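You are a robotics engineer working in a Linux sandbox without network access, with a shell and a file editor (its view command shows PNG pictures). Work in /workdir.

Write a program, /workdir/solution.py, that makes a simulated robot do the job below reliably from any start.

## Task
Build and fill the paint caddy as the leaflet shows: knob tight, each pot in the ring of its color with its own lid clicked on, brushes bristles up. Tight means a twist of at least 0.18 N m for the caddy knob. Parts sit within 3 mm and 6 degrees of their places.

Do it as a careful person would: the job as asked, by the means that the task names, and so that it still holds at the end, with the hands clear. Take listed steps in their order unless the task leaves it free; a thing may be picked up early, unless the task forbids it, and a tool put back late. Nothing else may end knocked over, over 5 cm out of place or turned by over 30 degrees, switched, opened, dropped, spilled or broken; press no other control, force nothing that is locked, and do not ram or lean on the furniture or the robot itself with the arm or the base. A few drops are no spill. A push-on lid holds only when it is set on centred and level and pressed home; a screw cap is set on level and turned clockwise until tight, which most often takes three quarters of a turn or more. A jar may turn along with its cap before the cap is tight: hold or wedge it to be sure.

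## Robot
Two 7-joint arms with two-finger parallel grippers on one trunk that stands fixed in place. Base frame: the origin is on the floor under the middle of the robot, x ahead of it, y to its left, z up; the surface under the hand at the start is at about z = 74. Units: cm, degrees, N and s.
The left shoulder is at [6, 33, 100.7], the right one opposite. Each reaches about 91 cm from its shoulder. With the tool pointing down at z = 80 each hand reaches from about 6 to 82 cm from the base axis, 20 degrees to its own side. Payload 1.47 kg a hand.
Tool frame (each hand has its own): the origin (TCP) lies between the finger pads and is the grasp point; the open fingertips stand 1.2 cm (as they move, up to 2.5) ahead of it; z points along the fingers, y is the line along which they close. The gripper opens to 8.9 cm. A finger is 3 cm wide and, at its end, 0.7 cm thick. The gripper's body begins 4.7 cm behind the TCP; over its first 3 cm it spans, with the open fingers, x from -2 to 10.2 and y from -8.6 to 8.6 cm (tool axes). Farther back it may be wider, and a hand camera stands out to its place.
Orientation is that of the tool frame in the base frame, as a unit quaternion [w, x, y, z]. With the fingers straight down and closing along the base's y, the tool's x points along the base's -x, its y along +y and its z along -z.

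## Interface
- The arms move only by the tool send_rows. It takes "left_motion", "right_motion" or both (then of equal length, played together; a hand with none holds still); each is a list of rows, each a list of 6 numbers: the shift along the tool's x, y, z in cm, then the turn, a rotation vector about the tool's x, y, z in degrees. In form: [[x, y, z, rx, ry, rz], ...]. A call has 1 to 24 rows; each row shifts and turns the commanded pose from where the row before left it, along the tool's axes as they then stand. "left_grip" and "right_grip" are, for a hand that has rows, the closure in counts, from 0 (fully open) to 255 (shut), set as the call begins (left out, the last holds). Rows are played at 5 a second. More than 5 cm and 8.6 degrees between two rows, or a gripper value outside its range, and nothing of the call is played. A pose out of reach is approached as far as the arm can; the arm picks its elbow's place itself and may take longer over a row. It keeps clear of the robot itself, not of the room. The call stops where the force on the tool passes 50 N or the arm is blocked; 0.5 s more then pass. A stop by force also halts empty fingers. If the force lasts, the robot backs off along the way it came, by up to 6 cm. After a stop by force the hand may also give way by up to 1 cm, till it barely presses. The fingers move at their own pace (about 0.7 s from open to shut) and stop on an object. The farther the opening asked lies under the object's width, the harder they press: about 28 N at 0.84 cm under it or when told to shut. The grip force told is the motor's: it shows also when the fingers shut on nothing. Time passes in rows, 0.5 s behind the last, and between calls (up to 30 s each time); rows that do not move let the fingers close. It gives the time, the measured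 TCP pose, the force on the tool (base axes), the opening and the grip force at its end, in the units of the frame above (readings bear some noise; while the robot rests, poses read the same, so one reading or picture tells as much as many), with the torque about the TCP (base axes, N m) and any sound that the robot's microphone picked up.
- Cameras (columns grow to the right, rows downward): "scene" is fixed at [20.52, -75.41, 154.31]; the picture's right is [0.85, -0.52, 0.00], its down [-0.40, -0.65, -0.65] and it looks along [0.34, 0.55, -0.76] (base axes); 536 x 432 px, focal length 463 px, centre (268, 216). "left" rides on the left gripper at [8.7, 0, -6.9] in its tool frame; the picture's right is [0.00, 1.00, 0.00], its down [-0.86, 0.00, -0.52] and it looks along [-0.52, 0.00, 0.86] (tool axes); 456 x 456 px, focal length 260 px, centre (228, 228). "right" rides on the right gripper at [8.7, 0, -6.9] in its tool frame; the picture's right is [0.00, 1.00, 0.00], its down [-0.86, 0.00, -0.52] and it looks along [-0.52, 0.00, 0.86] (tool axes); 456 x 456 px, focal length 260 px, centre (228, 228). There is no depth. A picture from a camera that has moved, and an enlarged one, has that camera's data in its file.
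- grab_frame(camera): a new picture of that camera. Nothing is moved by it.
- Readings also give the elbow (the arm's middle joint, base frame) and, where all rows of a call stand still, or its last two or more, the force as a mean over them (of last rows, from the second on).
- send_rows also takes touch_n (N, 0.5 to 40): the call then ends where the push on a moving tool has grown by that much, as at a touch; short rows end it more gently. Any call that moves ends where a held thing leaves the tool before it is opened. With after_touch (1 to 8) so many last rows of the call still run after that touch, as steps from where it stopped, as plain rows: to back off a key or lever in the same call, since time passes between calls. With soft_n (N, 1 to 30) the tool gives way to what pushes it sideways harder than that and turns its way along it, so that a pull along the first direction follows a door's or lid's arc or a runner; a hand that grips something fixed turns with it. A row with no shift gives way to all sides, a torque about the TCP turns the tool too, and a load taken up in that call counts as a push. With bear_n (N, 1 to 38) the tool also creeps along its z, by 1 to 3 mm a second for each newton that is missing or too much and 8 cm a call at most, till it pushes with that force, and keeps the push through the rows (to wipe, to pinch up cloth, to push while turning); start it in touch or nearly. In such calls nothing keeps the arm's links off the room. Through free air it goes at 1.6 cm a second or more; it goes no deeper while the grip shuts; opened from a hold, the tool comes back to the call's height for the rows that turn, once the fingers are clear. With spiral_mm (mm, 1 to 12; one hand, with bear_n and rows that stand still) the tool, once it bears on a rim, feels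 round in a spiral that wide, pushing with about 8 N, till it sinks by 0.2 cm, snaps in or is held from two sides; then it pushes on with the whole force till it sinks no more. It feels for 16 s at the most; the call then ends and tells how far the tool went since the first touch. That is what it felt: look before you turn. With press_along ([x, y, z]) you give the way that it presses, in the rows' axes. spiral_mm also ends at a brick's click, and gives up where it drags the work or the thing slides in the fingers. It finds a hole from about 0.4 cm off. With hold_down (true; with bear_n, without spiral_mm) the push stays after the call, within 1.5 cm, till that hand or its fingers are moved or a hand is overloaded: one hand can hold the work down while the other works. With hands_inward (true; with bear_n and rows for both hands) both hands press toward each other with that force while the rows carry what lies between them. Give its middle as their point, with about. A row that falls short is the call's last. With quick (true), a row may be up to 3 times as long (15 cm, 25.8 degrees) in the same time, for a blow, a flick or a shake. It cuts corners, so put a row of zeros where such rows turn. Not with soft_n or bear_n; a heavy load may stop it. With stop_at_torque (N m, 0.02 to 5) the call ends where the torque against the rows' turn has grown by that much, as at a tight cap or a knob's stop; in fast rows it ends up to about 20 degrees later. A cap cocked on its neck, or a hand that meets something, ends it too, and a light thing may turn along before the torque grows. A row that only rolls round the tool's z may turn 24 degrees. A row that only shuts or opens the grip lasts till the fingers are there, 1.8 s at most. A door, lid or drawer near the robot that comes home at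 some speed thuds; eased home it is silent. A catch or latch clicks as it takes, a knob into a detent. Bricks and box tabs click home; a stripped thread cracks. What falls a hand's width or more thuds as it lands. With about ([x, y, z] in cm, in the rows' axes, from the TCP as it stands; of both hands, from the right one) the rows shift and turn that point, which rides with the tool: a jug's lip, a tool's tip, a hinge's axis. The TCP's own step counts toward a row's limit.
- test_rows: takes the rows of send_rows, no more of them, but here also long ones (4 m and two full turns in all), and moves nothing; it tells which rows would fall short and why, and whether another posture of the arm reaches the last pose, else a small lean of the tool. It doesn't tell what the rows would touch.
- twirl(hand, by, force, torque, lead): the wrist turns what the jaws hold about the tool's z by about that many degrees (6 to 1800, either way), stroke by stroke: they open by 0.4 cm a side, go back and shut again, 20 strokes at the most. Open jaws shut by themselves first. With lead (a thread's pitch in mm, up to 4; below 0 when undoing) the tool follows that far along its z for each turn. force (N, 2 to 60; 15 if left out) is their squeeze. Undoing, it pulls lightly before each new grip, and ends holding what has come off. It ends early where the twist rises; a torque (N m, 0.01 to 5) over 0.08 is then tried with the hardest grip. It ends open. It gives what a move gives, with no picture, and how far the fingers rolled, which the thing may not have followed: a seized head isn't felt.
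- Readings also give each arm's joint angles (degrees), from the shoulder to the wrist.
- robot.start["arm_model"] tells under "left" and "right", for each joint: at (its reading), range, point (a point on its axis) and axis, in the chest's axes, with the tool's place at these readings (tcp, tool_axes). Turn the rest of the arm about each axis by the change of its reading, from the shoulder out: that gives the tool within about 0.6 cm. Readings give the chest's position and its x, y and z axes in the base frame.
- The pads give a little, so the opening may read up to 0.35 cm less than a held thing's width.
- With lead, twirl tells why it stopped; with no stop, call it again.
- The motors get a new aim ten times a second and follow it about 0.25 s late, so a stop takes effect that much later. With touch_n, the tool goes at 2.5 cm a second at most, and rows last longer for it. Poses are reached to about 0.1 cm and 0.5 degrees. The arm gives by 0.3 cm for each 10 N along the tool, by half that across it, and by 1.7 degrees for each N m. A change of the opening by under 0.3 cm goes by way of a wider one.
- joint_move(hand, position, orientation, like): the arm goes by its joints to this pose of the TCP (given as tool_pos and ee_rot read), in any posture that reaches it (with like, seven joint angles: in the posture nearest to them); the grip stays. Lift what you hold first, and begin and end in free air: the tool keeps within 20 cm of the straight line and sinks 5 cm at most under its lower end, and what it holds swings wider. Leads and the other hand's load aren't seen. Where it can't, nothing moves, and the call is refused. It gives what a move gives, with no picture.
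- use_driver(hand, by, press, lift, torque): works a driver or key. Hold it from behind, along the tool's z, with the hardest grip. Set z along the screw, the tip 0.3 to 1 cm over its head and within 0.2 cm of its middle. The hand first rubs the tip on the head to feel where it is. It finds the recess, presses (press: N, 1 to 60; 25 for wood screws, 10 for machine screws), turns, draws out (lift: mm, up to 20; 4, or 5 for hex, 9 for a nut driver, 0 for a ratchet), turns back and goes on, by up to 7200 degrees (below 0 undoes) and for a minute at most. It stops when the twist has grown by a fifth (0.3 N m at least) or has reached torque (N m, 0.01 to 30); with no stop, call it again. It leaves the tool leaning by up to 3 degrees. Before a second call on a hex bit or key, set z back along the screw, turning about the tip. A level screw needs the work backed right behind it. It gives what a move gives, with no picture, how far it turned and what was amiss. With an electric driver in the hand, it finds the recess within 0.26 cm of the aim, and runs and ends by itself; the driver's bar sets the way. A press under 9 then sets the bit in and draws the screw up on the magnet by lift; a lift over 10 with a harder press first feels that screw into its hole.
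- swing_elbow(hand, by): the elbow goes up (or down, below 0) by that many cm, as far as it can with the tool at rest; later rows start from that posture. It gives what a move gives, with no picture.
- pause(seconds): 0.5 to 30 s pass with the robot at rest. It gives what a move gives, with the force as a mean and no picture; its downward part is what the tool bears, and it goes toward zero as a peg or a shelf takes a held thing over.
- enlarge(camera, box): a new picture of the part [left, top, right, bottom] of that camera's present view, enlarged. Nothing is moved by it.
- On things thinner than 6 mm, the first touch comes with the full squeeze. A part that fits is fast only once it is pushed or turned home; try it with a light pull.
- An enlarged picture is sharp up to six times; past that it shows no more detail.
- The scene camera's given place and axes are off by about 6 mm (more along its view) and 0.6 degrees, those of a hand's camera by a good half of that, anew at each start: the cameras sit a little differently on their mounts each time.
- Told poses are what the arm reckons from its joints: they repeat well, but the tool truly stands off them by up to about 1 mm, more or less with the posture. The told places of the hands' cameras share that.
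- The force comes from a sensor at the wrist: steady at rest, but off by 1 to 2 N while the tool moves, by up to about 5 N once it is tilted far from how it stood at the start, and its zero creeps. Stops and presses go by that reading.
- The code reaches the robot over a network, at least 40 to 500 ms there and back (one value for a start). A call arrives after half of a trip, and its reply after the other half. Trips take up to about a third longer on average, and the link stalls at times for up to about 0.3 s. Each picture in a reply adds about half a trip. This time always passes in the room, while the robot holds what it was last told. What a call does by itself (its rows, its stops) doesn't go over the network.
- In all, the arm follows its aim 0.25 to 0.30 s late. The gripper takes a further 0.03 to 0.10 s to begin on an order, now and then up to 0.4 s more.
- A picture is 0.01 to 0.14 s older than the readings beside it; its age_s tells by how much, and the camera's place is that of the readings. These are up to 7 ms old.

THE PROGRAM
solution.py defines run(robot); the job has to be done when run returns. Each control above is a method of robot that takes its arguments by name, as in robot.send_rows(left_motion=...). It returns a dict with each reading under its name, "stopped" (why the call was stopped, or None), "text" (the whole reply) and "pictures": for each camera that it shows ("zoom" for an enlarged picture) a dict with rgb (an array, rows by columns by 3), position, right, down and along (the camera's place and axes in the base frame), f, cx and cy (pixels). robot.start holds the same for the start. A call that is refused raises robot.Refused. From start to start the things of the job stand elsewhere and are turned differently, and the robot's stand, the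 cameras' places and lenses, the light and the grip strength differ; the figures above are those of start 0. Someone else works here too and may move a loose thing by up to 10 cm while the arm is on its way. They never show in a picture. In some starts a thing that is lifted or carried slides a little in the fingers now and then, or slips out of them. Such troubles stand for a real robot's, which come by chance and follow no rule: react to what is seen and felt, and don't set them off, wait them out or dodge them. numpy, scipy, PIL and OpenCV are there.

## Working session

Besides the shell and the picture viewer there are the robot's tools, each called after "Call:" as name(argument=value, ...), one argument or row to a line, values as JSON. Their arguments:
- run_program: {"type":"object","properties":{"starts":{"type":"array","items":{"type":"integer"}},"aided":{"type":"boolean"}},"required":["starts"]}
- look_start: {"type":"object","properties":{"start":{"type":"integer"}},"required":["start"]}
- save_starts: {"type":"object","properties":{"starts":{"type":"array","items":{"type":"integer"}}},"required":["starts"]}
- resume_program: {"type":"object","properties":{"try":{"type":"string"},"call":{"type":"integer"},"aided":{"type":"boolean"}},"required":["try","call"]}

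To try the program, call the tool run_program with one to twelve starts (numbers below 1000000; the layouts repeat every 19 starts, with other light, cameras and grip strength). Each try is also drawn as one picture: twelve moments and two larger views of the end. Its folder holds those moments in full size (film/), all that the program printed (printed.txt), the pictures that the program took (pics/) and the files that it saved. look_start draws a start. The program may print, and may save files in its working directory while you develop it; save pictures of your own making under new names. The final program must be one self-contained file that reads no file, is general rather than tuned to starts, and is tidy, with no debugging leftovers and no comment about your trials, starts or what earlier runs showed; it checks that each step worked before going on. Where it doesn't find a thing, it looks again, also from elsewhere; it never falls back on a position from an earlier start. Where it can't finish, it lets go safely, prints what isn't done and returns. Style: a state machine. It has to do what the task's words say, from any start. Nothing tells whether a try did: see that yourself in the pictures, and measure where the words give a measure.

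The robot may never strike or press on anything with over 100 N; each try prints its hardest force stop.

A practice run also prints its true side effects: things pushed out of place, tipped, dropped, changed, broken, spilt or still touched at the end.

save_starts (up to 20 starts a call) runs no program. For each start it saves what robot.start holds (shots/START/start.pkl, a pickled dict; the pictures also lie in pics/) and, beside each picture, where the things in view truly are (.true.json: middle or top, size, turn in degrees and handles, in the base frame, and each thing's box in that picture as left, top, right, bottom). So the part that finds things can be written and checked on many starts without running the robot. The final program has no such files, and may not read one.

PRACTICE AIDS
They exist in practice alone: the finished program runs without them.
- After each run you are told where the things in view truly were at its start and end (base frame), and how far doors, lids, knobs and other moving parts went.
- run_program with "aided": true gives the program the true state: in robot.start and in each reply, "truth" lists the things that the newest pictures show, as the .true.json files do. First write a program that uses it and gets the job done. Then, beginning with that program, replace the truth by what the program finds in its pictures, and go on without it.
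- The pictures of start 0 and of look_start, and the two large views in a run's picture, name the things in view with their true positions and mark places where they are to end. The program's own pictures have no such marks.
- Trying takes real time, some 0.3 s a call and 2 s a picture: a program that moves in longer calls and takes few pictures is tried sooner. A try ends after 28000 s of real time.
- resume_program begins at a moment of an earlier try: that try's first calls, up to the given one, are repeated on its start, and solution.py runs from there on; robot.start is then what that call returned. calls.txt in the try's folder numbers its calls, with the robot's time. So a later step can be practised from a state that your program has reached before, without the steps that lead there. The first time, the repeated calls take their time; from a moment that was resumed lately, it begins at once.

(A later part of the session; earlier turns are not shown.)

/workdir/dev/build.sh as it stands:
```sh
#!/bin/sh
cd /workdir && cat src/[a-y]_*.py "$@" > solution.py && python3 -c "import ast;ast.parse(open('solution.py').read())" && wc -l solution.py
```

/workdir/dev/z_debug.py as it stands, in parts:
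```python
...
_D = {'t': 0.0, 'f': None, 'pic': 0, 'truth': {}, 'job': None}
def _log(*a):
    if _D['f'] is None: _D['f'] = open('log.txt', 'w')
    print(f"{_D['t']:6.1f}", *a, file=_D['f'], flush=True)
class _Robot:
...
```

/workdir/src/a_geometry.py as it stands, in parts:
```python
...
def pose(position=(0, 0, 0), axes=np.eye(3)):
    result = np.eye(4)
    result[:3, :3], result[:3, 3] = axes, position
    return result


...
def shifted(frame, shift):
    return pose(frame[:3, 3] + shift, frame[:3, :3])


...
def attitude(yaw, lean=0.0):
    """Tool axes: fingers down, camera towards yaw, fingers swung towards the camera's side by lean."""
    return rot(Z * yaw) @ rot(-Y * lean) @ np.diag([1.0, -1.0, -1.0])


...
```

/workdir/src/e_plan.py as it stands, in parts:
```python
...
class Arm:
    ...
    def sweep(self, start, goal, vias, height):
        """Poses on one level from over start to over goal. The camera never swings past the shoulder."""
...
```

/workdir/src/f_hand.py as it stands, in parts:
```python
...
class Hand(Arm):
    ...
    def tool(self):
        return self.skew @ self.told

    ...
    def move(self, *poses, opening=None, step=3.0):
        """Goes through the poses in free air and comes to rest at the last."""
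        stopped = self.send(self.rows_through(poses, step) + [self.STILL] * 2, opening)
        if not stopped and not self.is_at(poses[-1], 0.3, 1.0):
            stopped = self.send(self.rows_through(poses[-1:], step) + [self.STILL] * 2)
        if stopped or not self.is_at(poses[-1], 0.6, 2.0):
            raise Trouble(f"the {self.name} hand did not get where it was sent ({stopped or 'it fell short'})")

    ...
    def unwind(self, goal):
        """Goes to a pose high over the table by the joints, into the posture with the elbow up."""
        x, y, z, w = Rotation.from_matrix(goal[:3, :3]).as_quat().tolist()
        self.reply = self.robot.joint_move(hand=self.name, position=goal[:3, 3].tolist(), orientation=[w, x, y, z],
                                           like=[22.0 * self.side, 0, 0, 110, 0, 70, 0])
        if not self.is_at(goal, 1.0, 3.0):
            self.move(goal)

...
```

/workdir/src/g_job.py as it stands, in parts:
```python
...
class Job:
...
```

```bash
cd /workdir && for d in runs/010_* runs/011_* runs/013_*; do echo $d $(ls -l --time-style=+%H:%M:%S $d/solution.py | awk '{print $6}') $(ls -l --time-style=+%H:%M:%S $d/pics | sed -n '2p;$p' | awk '{print $6}' | xargs) $(ls -l --time-style=+%H:%M:%S $d/film.png | awk '{print $6}') $(ls $d/pics/*.png | wc -l) $(tail -1 $d/calls.txt | cut -c1-60); done; cut -c1-210 runs/013_start4/log.txt | sed -n '150,290p'
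```

```text
runs/010_start0 10:34:33 00:00:00 00:00:00 00:00:00 21 26 26.1 s send_rows
runs/010_start1 10:34:33 00:00:00 00:00:00 00:00:00 21 26 29.6 s send_rows
runs/010_start2 10:34:33 00:00:00 00:00:00 00:00:00 21 26 35.1 s send_rows
runs/010_start3 10:34:35 00:00:00 00:00:00 00:00:00 21 26 26.6 s send_rows
runs/011_start10 11:57:26 00:00:00 00:00:00 00:00:00 21 25 28.7 s enlarge
runs/011_start11 11:57:17 00:00:00 00:00:00 00:00:00 21 25 29.5 s enlarge
runs/011_start13 11:57:50 00:00:00 00:00:00 00:00:00 21 25 26.7 s enlarge
runs/011_start14 11:57:57 00:00:00 00:00:00 00:00:00 21 25 27.1 s enlarge
runs/011_start15 11:56:49 00:00:00 00:00:00 00:00:00 21 25 27.8 s enlarge
runs/011_start17 11:57:57 00:00:00 00:00:00 00:00:00 21 25 27.2 s enlarge
runs/011_start4 11:57:27 00:00:00 00:00:00 00:00:00 21 25 31.8 s enlarge
runs/011_start5 11:57:18 00:00:00 00:00:00 00:00:00 21 25 31.2 s enlarge
runs/011_start6 11:56:51 00:00:00 00:00:00 00:00:00 21 25 32.6 s enlarge
runs/011_start7 11:56:51 00:00:00 00:00:00 00:00:00 21 25 22.8 s enlarge
runs/011_start8 11:57:49 00:00:00 00:00:00 00:00:00 21 25 28.2 s enlarge
runs/011_start9 11:56:49 00:00:00 00:00:00 00:00:00 21 25 24.7 s enlarge
runs/013_start12 12:50:41 00:00:00 00:00:00 00:00:00 39 88 182.0 s send_rows
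runs/013_start4 12:50:42 00:00:00 00:00:00 00:00:00 153 382 886.9 s send_rows
 256.5   plan gold knob left cost 0.9 lean 0 at [63.11 20.11] yaw -38 -> -30 base cpu 0.1
 256.5 APPROACH gold knob
 261.9    #127 send_ l 17 {'left_grip': 123} p [63.21, 20.2, 85.42] F [0.2, -0.1, -0.1] M 0.0 o 4.6 ez 116.3 J [143, -54, -110, 93, -54, 72, 6]  
 261.9       fit KNOB pic#128 s0.83 v1.00 at [63.06 20.3  74.01] shift [-0.01  0.01  0.01] turn [0. 0. 0.] tilt 0.0
 261.9 GRASP gold knob
 264.2    #129 send_ l 4  p [63.25, 20.38, 79.99] F [-0.3, 0.0, -0.1] M 0.0 o 4.6 ez 114.21 J [143, -58, -114, 95, -58, 67, 7]  
 264.2       fit KNOB pic#130 s0.67 v1.00 at [63.07 20.35 73.99] shift [ 0.01  0.05 -0.01] turn [0. 0. 0.] tilt 0.0
 266.2    #131 send_ l 3  p [63.19, 20.47, 79.99] F [0.1, 0.0, 0.0] M 0.0 o 4.6 ez 114.3 J [144, -58, -114, 95, -58, 67, 8]  
 268.5    #132 send_ l 3 {'touch_n': 5} p [63.16, 20.39, 77.34] F [0.0, -0.1, -0.1] M 0.0 o 4.6 ez 113.42 J [145, -60, -117, 96, -59, 64, 8]  
 270.3    #133 send_ l 1 {'left_grip': 255} p [63.17, 20.41, 77.35] F [-0.1, -0.1, -0.1] M 0.0 o 2.92 ez 113.42 J [145, -60, -117, 96, -59, 64, 8]  
 270.3 CARRY gold knob
 275.4    #134 send_ l 21  p [57.17, 2.93, 93.87] F [0.1, 0.0, -1.0] M -0.01 o 2.92 ez 119.0 J [163, -48, -108, 85, -46, 81, 27]  
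 275.4 ALIGN gold knob
 275.4       fit KNOB pic#135 s0.65 v1.00 at [56.98  2.88 90.49] shift [-0.04  0.05 -0.01] turn [-0.06  0.03  0.  ] tilt 0.4
 275.4       hold: origin in tool [-0.06 -0.02  3.47] change [-0.06 -0.02  0.  ] turn [-0.  0.  0.]
 275.4       fit BASE pic#136 s0.89 v0.87 at [56.97  2.85 74.01] shift [-0.    0.    0.01] turn [-0.04  0.01 -0.02] tilt 0.0
 278.0    #137 send_ l 3  p [57.17, 2.94, 92.28] F [-0.1, 0.1, -0.8] M -0.01 o 2.92 ez 118.71 J [162, -49, -108, 87, -47, 79, 28]  
 278.0       fit KNOB pic#138 s0.66 v1.00 at [57.    2.88 88.87] shift [-0.01  0.01 -0.01] turn [-0.08 -0.05 -0.  ] tilt 0.2
 278.0       hold: origin in tool [-0.07 -0.02  3.48] change [-0.01 -0.    0.01] turn [-0. -0. -0.]
 278.0       fit BASE pic#139 s0.89 v0.82 at [56.96  2.85 74.01] shift [-0.01 -0.01  0.01] turn [-0.05  0.03  0.03] tilt 0.1
 280.5    #140 send_ l 3  p [57.16, 2.91, 92.33] F [-0.1, 0.0, -0.9] M 0.0 o 2.92 ez 118.71 J [162, -49, -108, 87, -47, 78, 28]  
 280.5 INSERT gold knob
 283.3    #141 send_ l 19 {'touch_n': 4} p [57.15, 2.93, 91.18] F [-0.2, 0.5, 0.0] M 0.0 o 2.92 ez 118.3 J [162, -50, -109, 88, -48, 78, 28] stopped in row 10 (left hand): the force on the tool changed by as mu
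 283.3 TIGHTEN gold knob
 346.3    #142 twirl l 0 {'by': 1080, 'torque': 0.25, 'lead': 1.0} p [57.09, 2.99, 90.93] F [-0.1, 0.0, 0.1] M 0.0 o 4.44 ez 112.69 J [159, -65, -92, 87, -66, 90, -145]  ['fingers rolled: 1080.0', 'strokes: 7']
 407.2    #143 twirl l 0 {'by': 1080, 'torque': 0.25, 'lead': 1.0} p [57.04, 3.03, 90.77] F [-0.3, 0.0, -0.2] M 0.0 o 4.44 ez 112.49 J [158, -66, -92, 87, -66, 89, -155]  ['fingers rolled: 910.0', 'strokes: 6']
 450.8    #144 twirl l 0 {'by': 1080, 'torque': 0.25, 'lead': 1.0} p [57.07, 3.06, 90.71] F [-0.1, -0.2, -0.1] M 0.0 o 4.44 ez 118.02 J [161, -51, -108, 88, -49, 77, 0] the twist at the wrist rose to the torque
 450.8 RELEASE gold knob
 451.8    #145 send_ l 1 {'left_grip': 128} p [57.07, 3.06, 90.7] F [-0.2, -0.3, 0.1] M 0.0 o 4.44 ez 118.02 J [161, -51, -108, 88, -49, 77, 0]  
 453.3    #146 send_ l 3  p [57.04, 3.01, 93.48] F [0.0, 0.0, -0.4] M 0.0 o 4.44 ez 118.71 J [161, -49, -106, 86, -48, 80, -1]  
 453.3 CHECK gold knob
 453.3       fit BASE pic#147 s0.88 v0.80 at [56.97  2.85 73.99] shift [ 0.01  0.   -0.01] turn [-0.05  0.02 -0.04] tilt 0.1
 453.3       fit KNOB pic#148 s0.67 v1.00 at [57.01  2.85 86.94] shift [ 0.04 -0.01  0.15] turn [ 0.18  0.63 -0.  ] tilt 0.7
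 453.3 CHOOSE gold knob
 453.3   plan green pot left cost 2.6 lean -10 at [33.44 32.76] yaw 15 -> 30 base cpu 0.7
 453.3 APPROACH green pot
 460.7    #149 send_ l 24 {'left_grip': 106} p [33.82, 32.92, 85.52] F [-0.4, -0.4, 0.2] M -0.01 o 5.12 ez 121.59 J [66, -49, -67, 152, -42, 70, 50]  
 461.8    #150 send_ l 1 {'left_grip': 106} p [33.83, 32.92, 85.54] F [-0.2, -0.1, -0.2] M 0.0 o 5.12 ez 121.49 J [66, -49, -67, 152, -42, 70, 50]  
 461.8       fit POT pic#151 s0.93 v1.00 at [32.98 32.88 74.  ] shift [-0.04 -0.01  0.  ] turn [0. 0. 0.] tilt 0.0
 461.8 GRASP green pot
 464.0    #152 send_ l 4  p [33.46, 33.09, 81.55] F [-0.1, -0.1, 0.0] M 0.0 o 5.12 ez 122.19 J [69, -46, -75, 155, -47, 62, 50]  
 464.0       fit POT pic#153 s0.91 v1.00 at [32.97 32.9  74.  ] shift [-0.    0.02  0.  ] turn [0. 0. 0.] tilt 0.0
 466.0    #154 send_ l 3  p [33.44, 33.08, 81.55] F [-0.3, -0.2, -0.2] M -0.01 o 5.12 ez 122.18 J [69, -46, -75, 155, -47, 62, 50]  
 468.4    #155 send_ l 4 {'touch_n': 5} p [33.44, 33.14, 78.32] F [-0.3, 0.0, -0.2] M 0.0 o 5.12 ez 122.99 J [74, -42, -84, 156, -50, 55, 51]  
 469.9    #156 send_ l 1 {'left_grip': 255} p [33.45, 33.14, 78.34] F [-0.3, -0.2, -0.2] M -0.01 o 3.6 ez 122.99 J [74, -42, -84, 156, -50, 55, 51]  
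 469.9 CARRY green pot
 475.7    #157 send_ l 24  p [64.83, 5.7, 85.76] F [0.1, 0.2, -0.3] M -0.01 o 3.6 ez 112.31 J [174, -61, -124, 62, -38, 82, 70]  
 477.5    #158 send_ l 5  p [64.82, 3.2, 83.71] F [-0.2, -0.1, -0.5] M 0.0 o 3.6 ez 109.08 J [175, -69, -114, 58, -49, 85, 75]  
 477.5 ALIGN green pot
 477.5       fit POT pic#159 s0.81 v1.00 at [64.34  2.9  79.37] shift [-0.04 -0.01 -0.  ] turn [-0.21  0.01  0.03] tilt 0.3
 477.5       hold: origin in tool [ 0.38 -0.02  4.46] change [-0.04 -0.02  0.01] turn [ 0. -0.  0.]
 477.5       fit BASE pic#160 s0.85 v0.54 at [56.93  2.87 74.  ] shift [-0.04  0.02 -0.  ] turn [-0.03 -0.   -0.04] tilt 0.0
 480.1    #161 send_ l 3  p [64.7, 3.22, 82.21] F [-0.4, -0.2, -0.2] M 0.0 o 3.6 ez 108.81 J [174, -70, -115, 60, -50, 82, 76]  
 480.1       fit POT pic#162 s0.81 v1.00 at [64.26  2.88 77.86] shift [0.02 0.   0.01] turn [-0.15 -0.03  0.03] tilt 0.4
 480.1       hold: origin in tool [ 0.39 -0.02  4.45] change [ 0.01 -0.   -0.01] turn [ 0. -0.  0.]
 480.1       fit BASE pic#163 s0.84 v0.54 at [56.94  2.86 74.01] shift [ 0.01 -0.    0.01] turn [-0.04 -0.01  0.04] tilt 0.0
 482.6    #164 send_ l 3  p [64.69, 3.19, 82.27] F [-0.4, -0.2, -0.6] M 0.0 o 3.6 ez 108.68 J [174, -70, -115, 60, -50, 83, 75]  
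 482.6 INSERT green pot
 487.0    #165 send_ l 19 {'touch_n': 4} p [64.74, 3.16, 80.21] F [-0.4, -0.1, 0.3] M 0.0 o 3.6 ez 107.8 J [174, -72, -115, 60, -51, 81, 75] stopped in row 18 (left hand): the force on the tool changed by as mu
 487.0 RELEASE green pot
 488.2    #166 send_ l 1 {'left_grip': 123} p [64.74, 3.16, 80.21] F [-0.1, -0.2, -0.3] M 0.0 o 4.56 ez 107.8 J [174, -72, -115, 60, -51, 81, 75]  
 489.9    #167 send_ l 4  p [64.68, 3.19, 84.04] F [-0.3, 0.0, -0.3] M 0.0 o 4.56 ez 109.31 J [174, -69, -114, 58, -49, 85, 75]  
 489.9 CHECK green pot
 489.9       fit BASE pic#168 s0.85 v0.68 at [56.94  2.88 74.  ] shift [-0.    0.02  0.  ] turn [-0.06  0.01 -0.08] tilt 0.1
 489.9       fit POT pic#169 s0.90 v0.79 at [64.33  2.87 75.88] shift [ 0.09 -0.02  0.08] turn [-0.34 -0.32  0.  ] tilt 0.5
 489.9 CHOOSE green pot
 489.9   plan yellow pot left cost 2.6 lean 0 at [63.06 33.85] yaw 30 -> -97 base cpu 0.7
 489.9 APPROACH yellow pot
 496.4    #170 send_ l 19 {'left_grip': 106} p [63.17, 33.93, 85.5] F [-0.1, -0.2, 0.2] M -0.01 o 5.16 ez 116.48 J [126, -54, -107, 97, -55, 72, 62]  
 496.4       fit POT pic#171 s0.96 v1.00 at [63.02 33.85 74.01] shift [-0.04 -0.    0.01] turn [0. 0. 0.] tilt 0.0
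 496.4 GRASP yellow pot
 498.6    #172 send_ l 4  p [63.11, 34.0, 81.39] F [-0.1, -0.3, -0.1] M -0.01 o 5.16 ez 114.9 J [126, -58, -110, 99, -58, 68, 62]  
 498.6       fit POT pic#173 s0.92 v1.00 at [63.01 33.86 74.04] shift [-0.    0.01  0.04] turn [0. 0. 0.] tilt 0.0
 500.6    #174 send_ l 3  p [63.21, 34.04, 81.27] F [0.0, -0.3, 0.0] M -0.01 o 5.16 ez 114.9 J [126, -58, -110, 99, -59, 68, 63]  
 503.1    #175 send_ l 4 {'touch_n': 5} p [63.09, 34.0, 78.15] F [-0.2, -0.2, -0.4] M 0.0 o 5.16 ez 113.58 J [128, -60, -113, 99, -61, 66, 64]  
 505.1    #176 send_ l 1 {'left_grip': 255} p [63.11, 33.99, 78.18] F [-0.4, -0.2, -0.3] M 0.0 o 3.56 ez 113.58 J [128, -60, -113, 99, -61, 66, 64]  
 505.1 CARRY yellow pot
 510.6    #177 send_ l 24  p [61.29, -2.75, 88.13] F [-0.4, -0.2, -0.9] M 0.0 o 3.56 ez 107.41 J [176, -77, -89, 65, -78, 96, -34]  
 512.1    #178 send_ l 3  p [61.28, -2.79, 85.83] F [-0.2, -0.4, -0.6] M -0.01 o 3.56 ez 106.51 J [175, -79, -90, 67, -79, 94, -34]  
 513.5    #179 send_ l 3  p [60.65, -3.31, 83.58] F [-0.2, -0.5, -0.8] M 0.0 o 3.56 ez 105.59 J [174, -80, -91, 69, -80, 92, -34]  
 513.5 ALIGN yellow pot
 513.5       fit POT pic#180 s0.86 v1.00 at [60.59 -3.48 79.46] shift [ 0.01 -0.07  0.01] turn [-0.    0.28 -0.  ] tilt 0.4
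 513.5       hold: origin in tool [ 0.06 -0.03  4.22] change [ 0.06 -0.03 -0.01] turn [-0. -0. -0.]
 513.5       fit BASE pic#181 s0.85 v0.51 at [57.01  2.91 74.01] shift [0.07 0.03 0.01] turn [-0.02  0.01  0.02] tilt 0.0
 516.0    #182 send_ l 3  p [60.74, -3.2, 82.08] F [-0.3, -0.6, -0.5] M -0.01 o 3.56 ez 105.0 J [174, -81, -92, 70, -81, 91, -34]  
 516.0       fit POT pic#183 s0.86 v1.00 at [60.66 -3.37 77.96] shift [-0.01 -0.   -0.  ] turn [-0.05  0.27  0.  ] tilt 0.1
 516.0       hold: origin in tool [ 0.06 -0.03  4.22] change [-0. -0.  0.] turn [ 0.  0. -0.]
 516.0       fit BASE pic#184 s0.85 v0.54 at [56.97  2.92 74.02] shift [-0.04  0.    0.02] turn [-0.03  0.02  0.03] tilt 0.0
 518.5    #185 send_ l 3  p [60.69, -3.21, 82.06] F [0.0, -0.3, -0.5] M 0.0 o 3.56 ez 105.0 J [174, -81, -92, 70, -81, 91, -34]  
 518.5 INSERT yellow pot
 523.0    #186 send_ l 19 {'touch_n': 4} p [60.77, -3.28, 79.97] F [-0.3, -0.3, 0.0] M 0.0 o 3.56 ez 104.09 J [174, -83, -94, 70, -82, 89, -33] stopped in row 18 (left hand): the force on the tool changed by as
 523.0 RELEASE yellow pot
 524.3    #187 send_ l 1 {'left_grip': 123} p [60.77, -3.28, 79.97] F [-0.1, -0.3, -0.4] M 0.0 o 4.64 ez 104.09 J [174, -83, -94, 70, -82, 89, -33]  
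 525.9    #188 send_ l 4  p [60.67, -3.25, 83.86] F [-0.1, -0.1, -0.2] M -0.01 o 4.64 ez 105.92 J [174, -80, -92, 69, -79, 92, -34]  
 525.9 CHECK yellow pot
 525.9       fit BASE pic#189 s0.85 v0.63 at [56.98  2.91 74.03] shift [ 0.02 -0.    0.03] turn [-0.03  0.03 -0.01] tilt 0.0
 525.9       fit POT pic#190 s0.91 v0.79 at [60.68 -3.49 75.88] shift [ 0.03 -0.09  0.05] turn [-0.23  0.23  0.  ] tilt 0.4
 525.9 CHOOSE yellow pot
 525.9   plan blue pot left cost 2.1 lean 0 at [41.79 24.31] yaw -15 -> -75 base cpu 0.7
 525.9 APPROACH blue pot
 533.9    #191 send_ l 24 {'left_grip': 106} p [41.88, 24.37, 85.23] F [-0.2, -0.4, -0.3] M 0.0 o 5.16 ez 109.01 J [103, -76, -77, 140, -71, 88, 50]  
 533.9       fit POT pic#192 s0.96 v1.00 at [41.86 24.37 74.01] shift [-0.02  0.01  0.01] turn [0. 0. 0.] tilt 0.0
 533.9 GRASP blue pot
 536.1    #193 send_ l 4  p [42.0, 24.52, 81.4] F [-0.1, -0.5, -0.4] M 0.0 o 5.16 ez 107.81 J [104, -77, -83, 142, -77, 84, 51]  
 536.1       fit POT pic#194 s0.92 v1.00 at [41.83 24.43 74.01] shift [-0.03  0.06  0.01] turn [0. 0. 0.] tilt 0.0
 538.1    #195 send_ l 3  p [41.99, 24.52, 81.27] F [-0.4, -0.4, -0.4] M 0.0 o 5.16 ez 107.7 J [104, -77, -83, 142, -77, 84, 50]  
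 540.5    #196 send_ l 4 {'touch_n': 5} p [42.04, 24.56, 78.18] F [-0.1, -0.3, -0.3] M 0.0 o 5.12 ez 106.62 J [104, -79, -89, 143, -82, 81, 51]  
 542.6    #197 send_ l 1 {'left_grip': 255} p [42.04, 24.57, 78.2] F [0.0, -0.3, -0.1] M 0.0 o 3.56 ez 106.62 J [104, -79, -89, 143, -82, 81, 51]  
 542.6 CARRY blue pot
 547.5    #198 send_ l 20  p [60.89, 9.37, 83.5] F [-0.3, -0.4, -0.6] M 0.0 o 3.56 ez 106.51 J [152, -79, -90, 89, -79, 91, -14]  
 547.5 ALIGN blue pot
 547.5       fit POT pic#199 s0.85 v1.00 at [60.8   9.36 79.3 ] shift [ 0.    0.08 -0.06] turn [0.45 0.14 0.  ] tilt 0.8
 547.5       hold: origin in tool [-0.06 -0.03  4.29] change [-0.06 -0.03  0.07] turn [-0. -0.  0.]
 547.5       fit BASE pic#200 s0.81 v0.53 at [56.97  2.88 74.03] shift [-0.01 -0.03  0.03] turn [-0.04  0.02  0.01] tilt 0.0
 550.0    #201 send_ l 3  p [60.73, 9.3, 82.16] F [-0.3, -0.4, -1.0] M -0.01 o 3.56 ez 105.91 J [151, -80, -91, 90, -79, 89, -14]  
 550.0       fit POT pic#202 s0.87 v1.00 at [60.6   9.26 78.  ] shift [-0.01  0.01  0.01] turn [ 0.44  0.15 -0.  ] tilt 0.5
 550.0       hold: origin in tool [-0.04 -0.02  4.28] change [ 0.02  0.   -0.01] turn [ 0. -0.  0.]
 550.0       fit BASE pic#203 s0.78 v0.49 at [56.97  2.91 74.05] shift [-0.    0.03  0.05] turn [-0.03  0.02  0.  ] tilt 0.0
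 552.5    #204 send_ l 3  p [60.73, 9.3, 82.08] F [-0.1, -0.4, -1.0] M 0.0 o 3.56 ez 105.91 J [151, -80, -91, 90, -80, 89, -14]  
 552.5 INSERT blue pot
 556.9    #205 send_ l 19 {'touch_n': 4} p [60.7, 9.21, 80.04] F [-0.3, -0.2, 0.5] M -0.01 o 3.56 ez 105.2 J [152, -81, -93, 90, -81, 88, -14] stopped in row 18 (left hand): the force on the tool changed by as 
 556.9 RELEASE blue pot
 558.2    #206 send_ l 1 {'left_grip': 123} p [60.7, 9.21, 80.03] F [-0.4, -0.2, -0.3] M 0.0 o 4.64 ez 105.2 J [152, -81, -93, 90, -81, 88, -14]  
 559.9    #207 send_ l 4  p [60.65, 9.22, 83.86] F [0.0, -0.2, -0.1] M 0.0 o 4.64 ez 106.99 J [152, -78, -90, 89, -78, 90, -14]  
 559.9 CHECK blue pot
 559.9       fit BASE pic#208 s0.80 v0.52 at [56.94  2.89 74.03] shift [-0.02 -0.02  0.03] turn [-0.03  0.01  0.02] tilt 0.0
 559.9       fit POT pic#209 s0.92 v0.79 at [60.57  9.17 75.84] shift [-0.01 -0.05  0.01] turn [-0.27  0.    0.  ] tilt 0.3
 559.9 CHOOSE blue pot
 559.9   plan orange pot left cost 2.3 lean 0 at [51.12 41.14] yaw 7 -> -75 base cpu 0.7
 559.9 APPROACH orange pot
 566.5    #210 send_ l 20 {'left_grip': 106} p [51.24, 41.3, 85.35] F [-0.2, -0.3, -0.4] M 0.0 o 5.24 ez 109.09 J [94, -75, -83, 122, -73, 88, 44]  
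 566.5       fit POT pic#211 s0.95 v1.00 at [51.12 41.14 74.01] shift [-0.01 -0.    0.01] turn [0. 0. 0.] tilt 0.0
 566.5 GRASP orange pot
 568.8    #212 send_ l 4  p [51.22, 41.23, 81.29] F [-0.1, -0.4, -0.4] M 0.0 o 5.24 ez 107.59 J [95, -77, -88, 124, -78, 85, 45]  
 568.8       fit POT pic#213 s0.94 v1.00 at [51.14 41.17 74.02] shift [0.02 0.03 0.02] turn [0. 0. 0.] tilt 0.0
 570.7    #214 send_ l 3  p [51.32, 41.37, 81.38] F [-0.5, -0.3, -0.3] M -0.01 o 5.24 ez 107.69 J [95, -76, -88, 123, -78, 85, 45]  
 573.2    #215 send_ l 4 {'touch_n': 5} p [51.23, 41.2, 78.11] F [-0.3, -0.4, -0.4] M 0.0 o 5.24 ez 106.6 J [95, -78, -92, 124, -81, 82, 46]  
 575.0    #216 send_ l 1 {'left_grip': 255} p [51.24, 41.2, 78.13] F [-0.2, -0.4, -0.5] M -0.01 o 3.6 ez 106.6 J [95, -78, -92, 124, -81, 82, 46]  
 575.0 CARRY orange pot
 581.1    #217 send_ l 24  p [49.88, 0.15, 88.17] F [-0.5, -0.3, -1.1] M -0.01 o 3.6 ez 110.29 J [156, -72, -86, 101, -71, 90, 6]  
 583.3    #218 send_ l 7  p [53.34, -3.28, 83.79] F [-0.3, -0.4, -0.8] M 0.0 o 3.6 ez 107.8 J [165, -76, -92, 90, -76, 88, 0]  
```

```bash
cd /workdir && cat > /tmp/tail1.py <<'EOF'

def run(robot):
    j = _D['job'] = Job(_Robot(robot))
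    h = j.hands[0]
    h.move(shifted(h.tool, Z * (108 - h.tool[2, 3]))); h.unwind(h.home)
    def sw(by=20):
        try:
            h.reply = j.robot.swing_elbow(hand='left', by=by)
            _log(h.reply['text'][:200].replace('\n', ' | '))
        except robot.Refused as e: pass
    for p in [(57, 3, 98, -140), (38, 40, 106, 10), (67, 44, 90, 10), (33, 33, 90, 15), (60, -5, 92, -100), (36, 10, 90, 60), (80, 30, 92, 0), (30,50,92,0), (60, 0, 92, 0)]:
        g = pose(p[:3], attitude(p[3]))
        t = h.tool
        h.move(*h.sweep(t, g, [], p[2]))
        sw()
    print(open('log.txt').read())
EOF
dev/build.sh dev/z_debug.py /tmp/tail1.py
```

```text
1564 solution.py
```

Call:
run_program(
  starts=[12],
)

```text
start 12: the program ran to its end; ended at 70 s after 24 calls; force stops 0; side effects: none; picture: runs/014_start12/film.png
truly, at the start (base frame, cm): caddy base middle [56.9, -9.2, 81.0], turned -91.0 degrees; red paint pot middle [47.6, 18.3, 75.9], turned -129.0 degrees; orange paint pot middle [42.3, 30.5, 75.9], turned -148.0 degrees; yellow paint pot middle [42.4, -2.1, 75.9], turned 15.0 degrees; green paint pot middle [55.3, 10.9, 75.9], turned 82.0 degrees; blue paint pot middle [30.6, 7.2, 75.9], turned 121.0 degrees; purple paint pot middle [61.5, 15.9, 75.9], turned 70.0 degrees; spacer tube middle [49.3, 9.9, 76.6], turned 66.0 degrees; brush holder middle [71.4, 19.7, 74.9], turned -70.0 degrees; carrying grip middle [69.3, 28.1, 76.0], turned 58.0 degrees; chubby brush middle [65.6, -24.5, 83.1], turned 92.0 degrees; chubby brush middle [65.8, -30.0, 83.1], turned 162.0 degrees; chubby brush middle [65.9, -35.5, 83.1], turned -128.0 degrees; chubby brush middle [66.1, -41.0, 83.1], turned -58.0 degrees; red pot lid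 middle [52.0, -25.0, 74.6], turned 39.0 degrees; orange pot lid middle [34.0, -32.9, 74.6], turned 131.0 degrees
truly, at the end (base frame, cm): caddy base middle [56.9, -9.2, 81.0], turned -91.0 degrees; red paint pot middle [47.6, 18.3, 75.9], turned -129.0 degrees; orange paint pot middle [42.3, 30.5, 75.9], turned -148.0 degrees; yellow paint pot middle [42.4, -2.1, 75.9], turned 15.0 degrees; green paint pot middle [55.3, 10.9, 75.9], turned 82.0 degrees; blue paint pot middle [30.6, 7.2, 75.9], turned 121.0 degrees; purple paint pot middle [61.5, 15.9, 75.9], turned 70.0 degrees; spacer tube middle [49.3, 9.9, 76.6], turned 66.0 degrees; brush holder middle [71.4, 19.7, 74.9], turned -70.0 degrees; carrying grip middle [69.3, 28.1, 76.0], turned 58.0 degrees; chubby brush middle [65.6, -24.5, 83.1], turned 92.0 degrees; chubby brush middle [65.8, -30.0, 83.1], turned 162.0 degrees; chubby brush middle [65.9, -35.5, 83.1], turned -128.0 degrees; chubby brush middle [66.1, -41.0, 83.1], turned -58.0 degrees; red pot lid middle [52.0, -25.0, 74.6], turned 39.0 degrees; orange pot lid middle [34.0, -32.9, 74.6], turned 131.0 degrees
8, -5.17, 91.94] F [-0.2, -0.2, 0.3] M -0.01 o 8.88 ez 119.2 J [35, 41, 1, 66, -1, 73, -65]  
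  40.7 time_s: 40.7 | left_tool_pos: [59.78, -5.17, 91.94] | left_ee_rot: [0.0, -0.64, 0.768, -0.001] | left_wrist_force: [-0.2, -0.2, 0.3] | left_moment: [0.03, -0.01, -0.01] | left_opening: 8.88 | left_gripper_force: 
  46.2    #15 send_ l 24  p [40.23, 7.28, 90.07] F [-1.0, -0.4, 0.4] M -0.01 o 8.88 ez 130.2 J [48, -3, -11, 132, -1, 51, 69]  
  48.2    #16 send_ l 7  p [35.99, 9.92, 90.1] F [-0.1, -0.7, 0.1] M 0.0 o 8.88 ez 130.41 J [50, -13, -12, 142, -3, 51, 100]  
  49.2    #17 swing l 0 {'by': 20} p [36.0, 9.92, 90.1] F [-0.1, -0.6, 0.0] M 0.0 o 8.88 ez 130.41 J [50, -13, -12, 142, -3, 51, 100]  
  49.2 time_s: 49.2 | left_tool_pos: [36.0, 9.92, 90.1] | left_ee_rot: [0.0, 0.866, 0.501, -0.001] | left_wrist_force: [-0.1, -0.6, 0.0] | left_moment: [0.11, -0.01, 0.0] | left_opening: 8.88 | left_gripper_force: 0.1 | l
  54.5    #18 send_ l 23  p [75.8, 30.25, 91.86] F [-0.2, -0.6, 0.3] M 0.0 o 8.88 ez 111.81 J [8, 58, -15, 38, 13, 86, -2]  
  55.5    #19 swing l 0 {'by': 20} p [75.8, 30.25, 91.88] F [0.3, -0.6, 0.3] M 0.0 o 8.88 ez 111.81 J [8, 58, -15, 38, 13, 86, -2]  
  55.5 time_s: 55.5 | left_tool_pos: [75.8, 30.25, 91.88] | left_ee_rot: [0.001, 1.0, -0.001, -0.002] | left_wrist_force: [0.3, -0.6, 0.3] | left_moment: [0.09, 0.05, 0.0] | left_opening: 8.88 | left_gripper_force: 0.1 | 
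  60.8    #20 send_ l 23  p [29.96, 49.82, 91.98] F [0.2, -0.4, 0.3] M -0.01 o 8.88 ez 126.71 J [-5, -38, -29, 154, -20, 61, -18]  
  61.8    #21 swing l 0 {'by': 20} p [29.97, 49.83, 92.01] F [0.2, -0.1, 0.5] M 0.0 o 8.88 ez 127.1 J [-9, -36, -25, 154, -16, 60, -21]  
  61.8 time_s: 61.8 | left_tool_pos: [29.97, 49.83, 92.01] | left_ee_rot: [-0.001, 1.0, 0.003, 0.002] | left_wrist_force: [0.2, -0.1, 0.5] | left_moment: [0.03, 0.03, 0.0] | left_opening: 8.88 | left_gripper_force: 0.2 | 
  67.3    #22 send_ l 24  p [58.69, 2.01, 92.02] F [0.1, -0.6, 0.2] M 0.0 o 8.88 ez 123.4 J [26, 30, 5, 84, -3, 67, 30]  
  68.6    #23 send_ l 3  p [59.82, -0.03, 91.87] F [-0.2, -0.3, 0.5] M 0.0 o 8.88 ez 121.9 J [28, 35, 5, 77, -3, 69, 33]  
  69.6    #24 swing l 0 {'by': 20} p [59.82, -0.02, 91.88] F [-0.2, -0.1, 0.2] M -0.01 o 8.88 ez 121.9 J [28, 34, 5, 77, -3, 69, 33]  
  69.6 time_s: 69.6 | left_tool_pos: [59.82, -0.02, 91.88] | left_ee_rot: [0.0, 1.0, -0.002, -0.002] | left_wrist_force: [-0.2, -0.1, 0.2] | left_moment: [0.02, -0.03, -0.01] | left_opening: 8.88 | left_gripper_force: 0
```

```bash
cd /workdir && grep -v time_s runs/014_start12/log.txt | sed 's/F \[.*\] M.* ez/ez/' | cut -c1-150; grep -m1 time_s runs/014_start12/log.txt | wc
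```

```text
   1.6    #1 send_ l 5  p [44.83, 11.6, 107.99] ez 130.39 J [27, -7, 2, 106, 0, 81, -151]  
   5.6    #2 joint l 0  p [37.99, 40.01, 105.94] ez 128.61 J [4, -30, -12, 129, -6, 81, 4]  
  11.1    #3 send_ l 24  p [49.53, 17.39, 97.98] ez 130.11 J [28, -2, -8, 117, 0, 65, -68]  
  13.6    #4 send_ l 9  p [56.96, 3.02, 97.95] ez 125.4 J [30, 24, 0, 84, 0, 73, -110]  
  14.6    #5 swing l 0 {'by': 20} p [56.95, 3.04, 97.95] ez 125.4 J [30, 24, 0, 84, 0, 73, -110]  
  20.1    #6 send_ l 24  p [41.61, 32.85, 105.97] ez 129.49 J [14, -24, -11, 125, -5, 79, -18]  
  22.6    #7 send_ l 9  p [37.91, 39.95, 105.9] ez 128.52 J [5, -31, -13, 130, -7, 81, 5]  
  23.5    #8 swing l 0 {'by': 20} p [37.92, 39.95, 105.9] ez 128.49 J [5, -31, -13, 130, -7, 81, 5]  
  28.2    #9 send_ l 20  p [67.0, 44.06, 89.98] ez 122.4 J [1, 33, -15, 83, 9, 65, -5]  
  29.2    #10 swing l 0 {'by': 20} p [66.98, 44.07, 89.94] ez 122.4 J [1, 34, -15, 83, 9, 65, -5]  
  33.4    #11 send_ l 18  p [33.04, 33.19, 90.03] ez 127.09 J [10, -38, -10, 161, -8, 56, 21]  
  34.4    #12 swing l 0 {'by': 20} p [33.06, 33.19, 90.04] ez 127.09 J [10, -38, -10, 161, -8, 56, 21]  
  39.7    #13 send_ l 23  p [59.78, -5.18, 91.92] ez 119.2 J [35, 41, 1, 66, -1, 73, -65]  
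  40.7    #14 swing l 0 {'by': 20} p [59.78, -5.17, 91.94] ez 119.2 J [35, 41, 1, 66, -1, 73, -65]  
  46.2    #15 send_ l 24  p [40.23, 7.28, 90.07] ez 130.2 J [48, -3, -11, 132, -1, 51, 69]  
  48.2    #16 send_ l 7  p [35.99, 9.92, 90.1] ez 130.41 J [50, -13, -12, 142, -3, 51, 100]  
  49.2    #17 swing l 0 {'by': 20} p [36.0, 9.92, 90.1] ez 130.41 J [50, -13, -12, 142, -3, 51, 100]  
  54.5    #18 send_ l 23  p [75.8, 30.25, 91.86] ez 111.81 J [8, 58, -15, 38, 13, 86, -2]  
  55.5    #19 swing l 0 {'by': 20} p [75.8, 30.25, 91.88] ez 111.81 J [8, 58, -15, 38, 13, 86, -2]  
  60.8    #20 send_ l 23  p [29.96, 49.82, 91.98] ez 126.71 J [-5, -38, -29, 154, -20, 61, -18]  
  61.8    #21 swing l 0 {'by': 20} p [29.97, 49.83, 92.01] ez 127.1 J [-9, -36, -25, 154, -16, 60, -21]  
  67.3    #22 send_ l 24  p [58.69, 2.01, 92.02] ez 123.4 J [26, 30, 5, 84, -3, 67, 30]  
  68.6    #23 send_ l 3  p [59.82, -0.03, 91.87] ez 121.9 J [28, 35, 5, 77, -3, 69, 33]  
  69.6    #24 swing l 0 {'by': 20} p [59.82, -0.02, 91.88] ez 121.9 J [28, 34, 5, 77, -3, 69, 33]  
      1      30     220
```

```bash
cd /workdir && sed -n '/plan.*lid/,$p' runs/013_start4/log.txt | grep -E "plan|touch_n': 11|fit LID|hold:|TROUB|CHECK" | sed 's/ M .* o / o /; s/ez.*\] //' | cut -c1-230; cat runs/013_start4/printed.txt | head -20; grep -n "snap" runs/013_start4/log.txt | head -3 | cut -c150-400
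```

```text
 662.3   plan green lid right cost 2.7 lean 0 at [ 47.5  -13.92] yaw 22 -> 30 base cpu 0.8
 679.3       fit LID pic#272 s0.94 v1.00 at [ 47.47 -13.9   73.99] shift [ 0.02  0.   -0.01] turn [0. 0. 0.] tilt 0.0
 681.8       fit LID pic#274 s0.91 v1.00 at [ 47.45 -13.9   74.  ] shift [-0.03 -0.   -0.  ] turn [0. 0. 0.] tilt 0.0
 694.9       fit LID pic#280 s0.79 v1.00 at [64.28  3.   82.22] shift [0.03 0.02 0.05] turn [-0.07  0.15  0.  ] tilt 0.2
 694.9       hold: origin in tool [ 0.04 -0.01  2.63] change [ 0.04 -0.01 -0.05] turn [-0.  0. -0.]
 697.6       fit LID pic#283 s0.83 v1.00 at [64.2   3.06 80.48] shift [-0.01 -0.01 -0.01] turn [-0.09  0.19  0.  ] tilt 0.3
 697.6       hold: origin in tool [ 0.04 -0.    2.63] change [-0.  0. -0.] turn [ 0. -0.  0.]
 704.5    #286 send_ r 17 {'touch_n': 11} p [64.36, 3.01, 81.57] F [-2.0, -1.0, 7.8] o 4.08  ['heard: snap']
 709.0 CHECK green lid
 709.0       fit LID pic#291 s0.81 v1.00 at [64.37  3.12 78.95] shift [0.1  0.02 0.04] turn [-0.16 -0.02  0.  ] tilt 0.2
 709.0   plan yellow lid right cost 1.7 lean 0 at [ 45.28 -29.  ] yaw 7 -> 75 base cpu 0.5
 719.0       fit LID pic#294 s0.98 v1.00 at [ 45.39 -28.85  74.01] shift [-0.01 -0.    0.01] turn [0. 0. 0.] tilt 0.0
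 721.4       fit LID pic#296 s0.97 v1.00 at [ 45.42 -28.83  74.02] shift [0.03 0.03 0.02] turn [0. 0. 0.] tilt 0.0
 732.2       fit LID pic#301 s0.85 v1.00 at [60.49 -3.35 82.02] shift [-0.04 -0.13  0.  ] turn [-0.92  0.31  0.  ] tilt 1.1
 732.2       hold: origin in tool [-0.1  -0.01  2.64] change [-0.1  -0.01 -0.04] turn [ 0.  0. -0.]
 734.8       fit LID pic#304 s0.83 v1.00 at [60.59 -3.25 80.43] shift [-0.01 -0.04 -0.03] turn [-0.84  0.3  -0.  ] tilt 0.9
 734.8       hold: origin in tool [-0.1  -0.01  2.63] change [ 0.   -0.   -0.01] turn [-0.  0. -0.]
 741.6    #307 send_ r 17 {'touch_n': 11} p [60.75, -3.16, 81.58] F [-0.3, 0.2, 0.9] o 4.08 stopped in row 17 (right hand): the force on the tool changed by as much as was asked; the commanded pose now  ['heard: snap']
 744.3 CHECK yellow lid
 744.3       fit LID pic#311 s0.87 v1.00 at [60.7  -3.2  78.94] shift [0.08 0.01 0.01] turn [-0.1   0.06  0.  ] tilt 0.1
 744.3   plan blue lid right cost 2.9 lean 0 at [ 59.45 -41.06] yaw 0 -> 97 base cpu 0.5
 753.6       fit LID pic#314 s0.96 v1.00 at [ 59.44 -41.    73.99] shift [ 0.03  0.01 -0.01] turn [0. 0. 0.] tilt 0.0
 756.0       fit LID pic#316 s0.94 v1.00 at [ 59.48 -40.98  74.  ] shift [0.04 0.02 0.  ] turn [0. 0. 0.] tilt 0.0
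 772.8       fit LID pic#322 s0.84 v1.00 at [60.76  9.34 82.18] shift [-0.01 -0.   -0.  ] turn [-0.44  0.02 -0.  ] tilt 0.3
 772.8       hold: origin in tool [ 0.02 -0.01  2.67] change [ 0.02 -0.01 -0.01] turn [ 0.  0. -0.]
 775.4       fit LID pic#325 s0.84 v1.00 at [60.65  9.42 80.5 ] shift [ 0.   -0.03 -0.01] turn [-0.47 -0.02 -0.  ] tilt 0.7
 775.4       hold: origin in tool [ 0.02 -0.01  2.66] change [-0.01 -0.   -0.  ] turn [ 0. -0.  0.]
 782.1    #328 send_ r 17 {'touch_n': 11} p [60.75, 9.33, 81.61] F [-3.7, -1.9, 8.7] o 4.04  ['heard: snap']
 786.8 CHECK blue lid
 786.8       fit LID pic#333 s0.86 v1.00 at [60.7   9.44 78.94] shift [0.07 0.04 0.03] turn [-0.04 -0.07  0.  ] tilt 0.1
 786.8   plan orange lid right cost 2.1 lean 0 at [ 74.67 -30.84] yaw 7 -> 90 base cpu 0.4
 796.2       fit LID pic#336 s0.97 v1.00 at [ 74.74 -30.79  74.01] shift [-0.01 -0.    0.01] turn [0. 0. 0.] tilt 0.0
 798.7       fit LID pic#338 s0.96 v1.00 at [ 74.73 -30.75  74.01] shift [-0.01  0.04  0.01] turn [0. 0. 0.] tilt 0.0
 812.6       fit LID pic#344 s0.84 v1.00 at [53.31 -3.32 82.34] shift [-0.01 -0.01  0.04] turn [-0.67  0.11  0.01] tilt 0.9
 812.6       hold: origin in tool [ 0.02 -0.01  2.61] change [ 0.02 -0.01 -0.06] turn [ 0. -0.  0.]
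 815.1       fit LID pic#347 s0.83 v1.00 at [53.32 -3.28 80.52] shift [ 0.   -0.03 -0.01] turn [-0.63  0.1  -0.  ] tilt 0.7
 815.1       hold: origin in tool [ 0.01 -0.01  2.62] change [-0.01  0.    0.  ] turn [-0.  0.  0.]
 821.9    #350 send_ r 17 {'touch_n': 11} p [53.45, -3.3, 81.55] F [-3.0, -1.4, 10.5] o 4.08  ['heard: snap']
 826.9 CHECK orange lid
 826.9       fit LID pic#355 s0.87 v0.93 at [53.37 -3.24 78.94] shift [ 0.04 -0.03  0.01] turn [-0.17  0.14 -0.  ] tilt 0.2
 826.9   plan purple lid left cost 1.6 lean 0 at [36.29  0.66] yaw -45 -> -90 base cpu 0.5
 843.7       fit LID pic#360 s0.92 v1.00 at [36.2   0.35 73.99] shift [ 0.01 -0.01 -0.01] turn [0. 0. 0.] tilt 0.0
 846.1       fit LID pic#362 s0.88 v1.00 at [36.21  0.38 73.97] shift [ 0.01  0.03 -0.03] turn [0. 0. 0.] tilt 0.0
 857.3       fit LID pic#367 s0.80 v1.00 at [53.48  9.43 82.07] shift [ 0.02 -0.01 -0.03] turn [ 0.16  0.03 -0.  ] tilt 0.3
 857.3       hold: origin in tool [ 0.02 -0.02  2.71] change [ 0.02 -0.02  0.03] turn [-0. -0. -0.]
 859.8       fit LID pic#370 s0.78 v1.00 at [53.25  9.23 80.51] shift [ 0.    0.01 -0.01] turn [0.16 0.06 0.  ] tilt 0.1
 859.8       hold: origin in tool [ 0.01 -0.02  2.71] change [-0. -0.  0.] turn [-0.  0.  0.]
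 866.7    #373 send_ l 17 {'touch_n': 11} p [53.4, 9.31, 81.54] F [-0.5, -0.2, 1.1] o 4.08 stopped in row 17 (left hand): the force on the tool changed by as much as was asked; the commanded pose now l ['heard: snap']
 869.4 CHECK purple lid
 869.4       fit LID pic#377 s0.84 v0.92 at [53.28  9.23 78.88] shift [-0.03 -0.01 -0.04] turn [-0.17  0.12 -0.  ] tilt 0.2
 869.4   plan red lid left cost 3.0 lean 18 at [72.68 -0.76] yaw -8 -> -15 base cpu 1.0
 878.1 TROUBLE the left hand did not get where it was sent (it fell short)
Trouble: the left hand did not get where it was sent (it fell short)
Not done: the left hand did not get where it was sent (it fell short); the red lid is not in its place; the teal brush is not in its place; the teal brush is not in its place; the teal brush is not in its place; the teal brush is not in its place
eard: snap']
opped in row 17 (right hand): the force on the tool changed by as much as was asked; the commanded pose now  ['heard: snap']
heard: snap']
```

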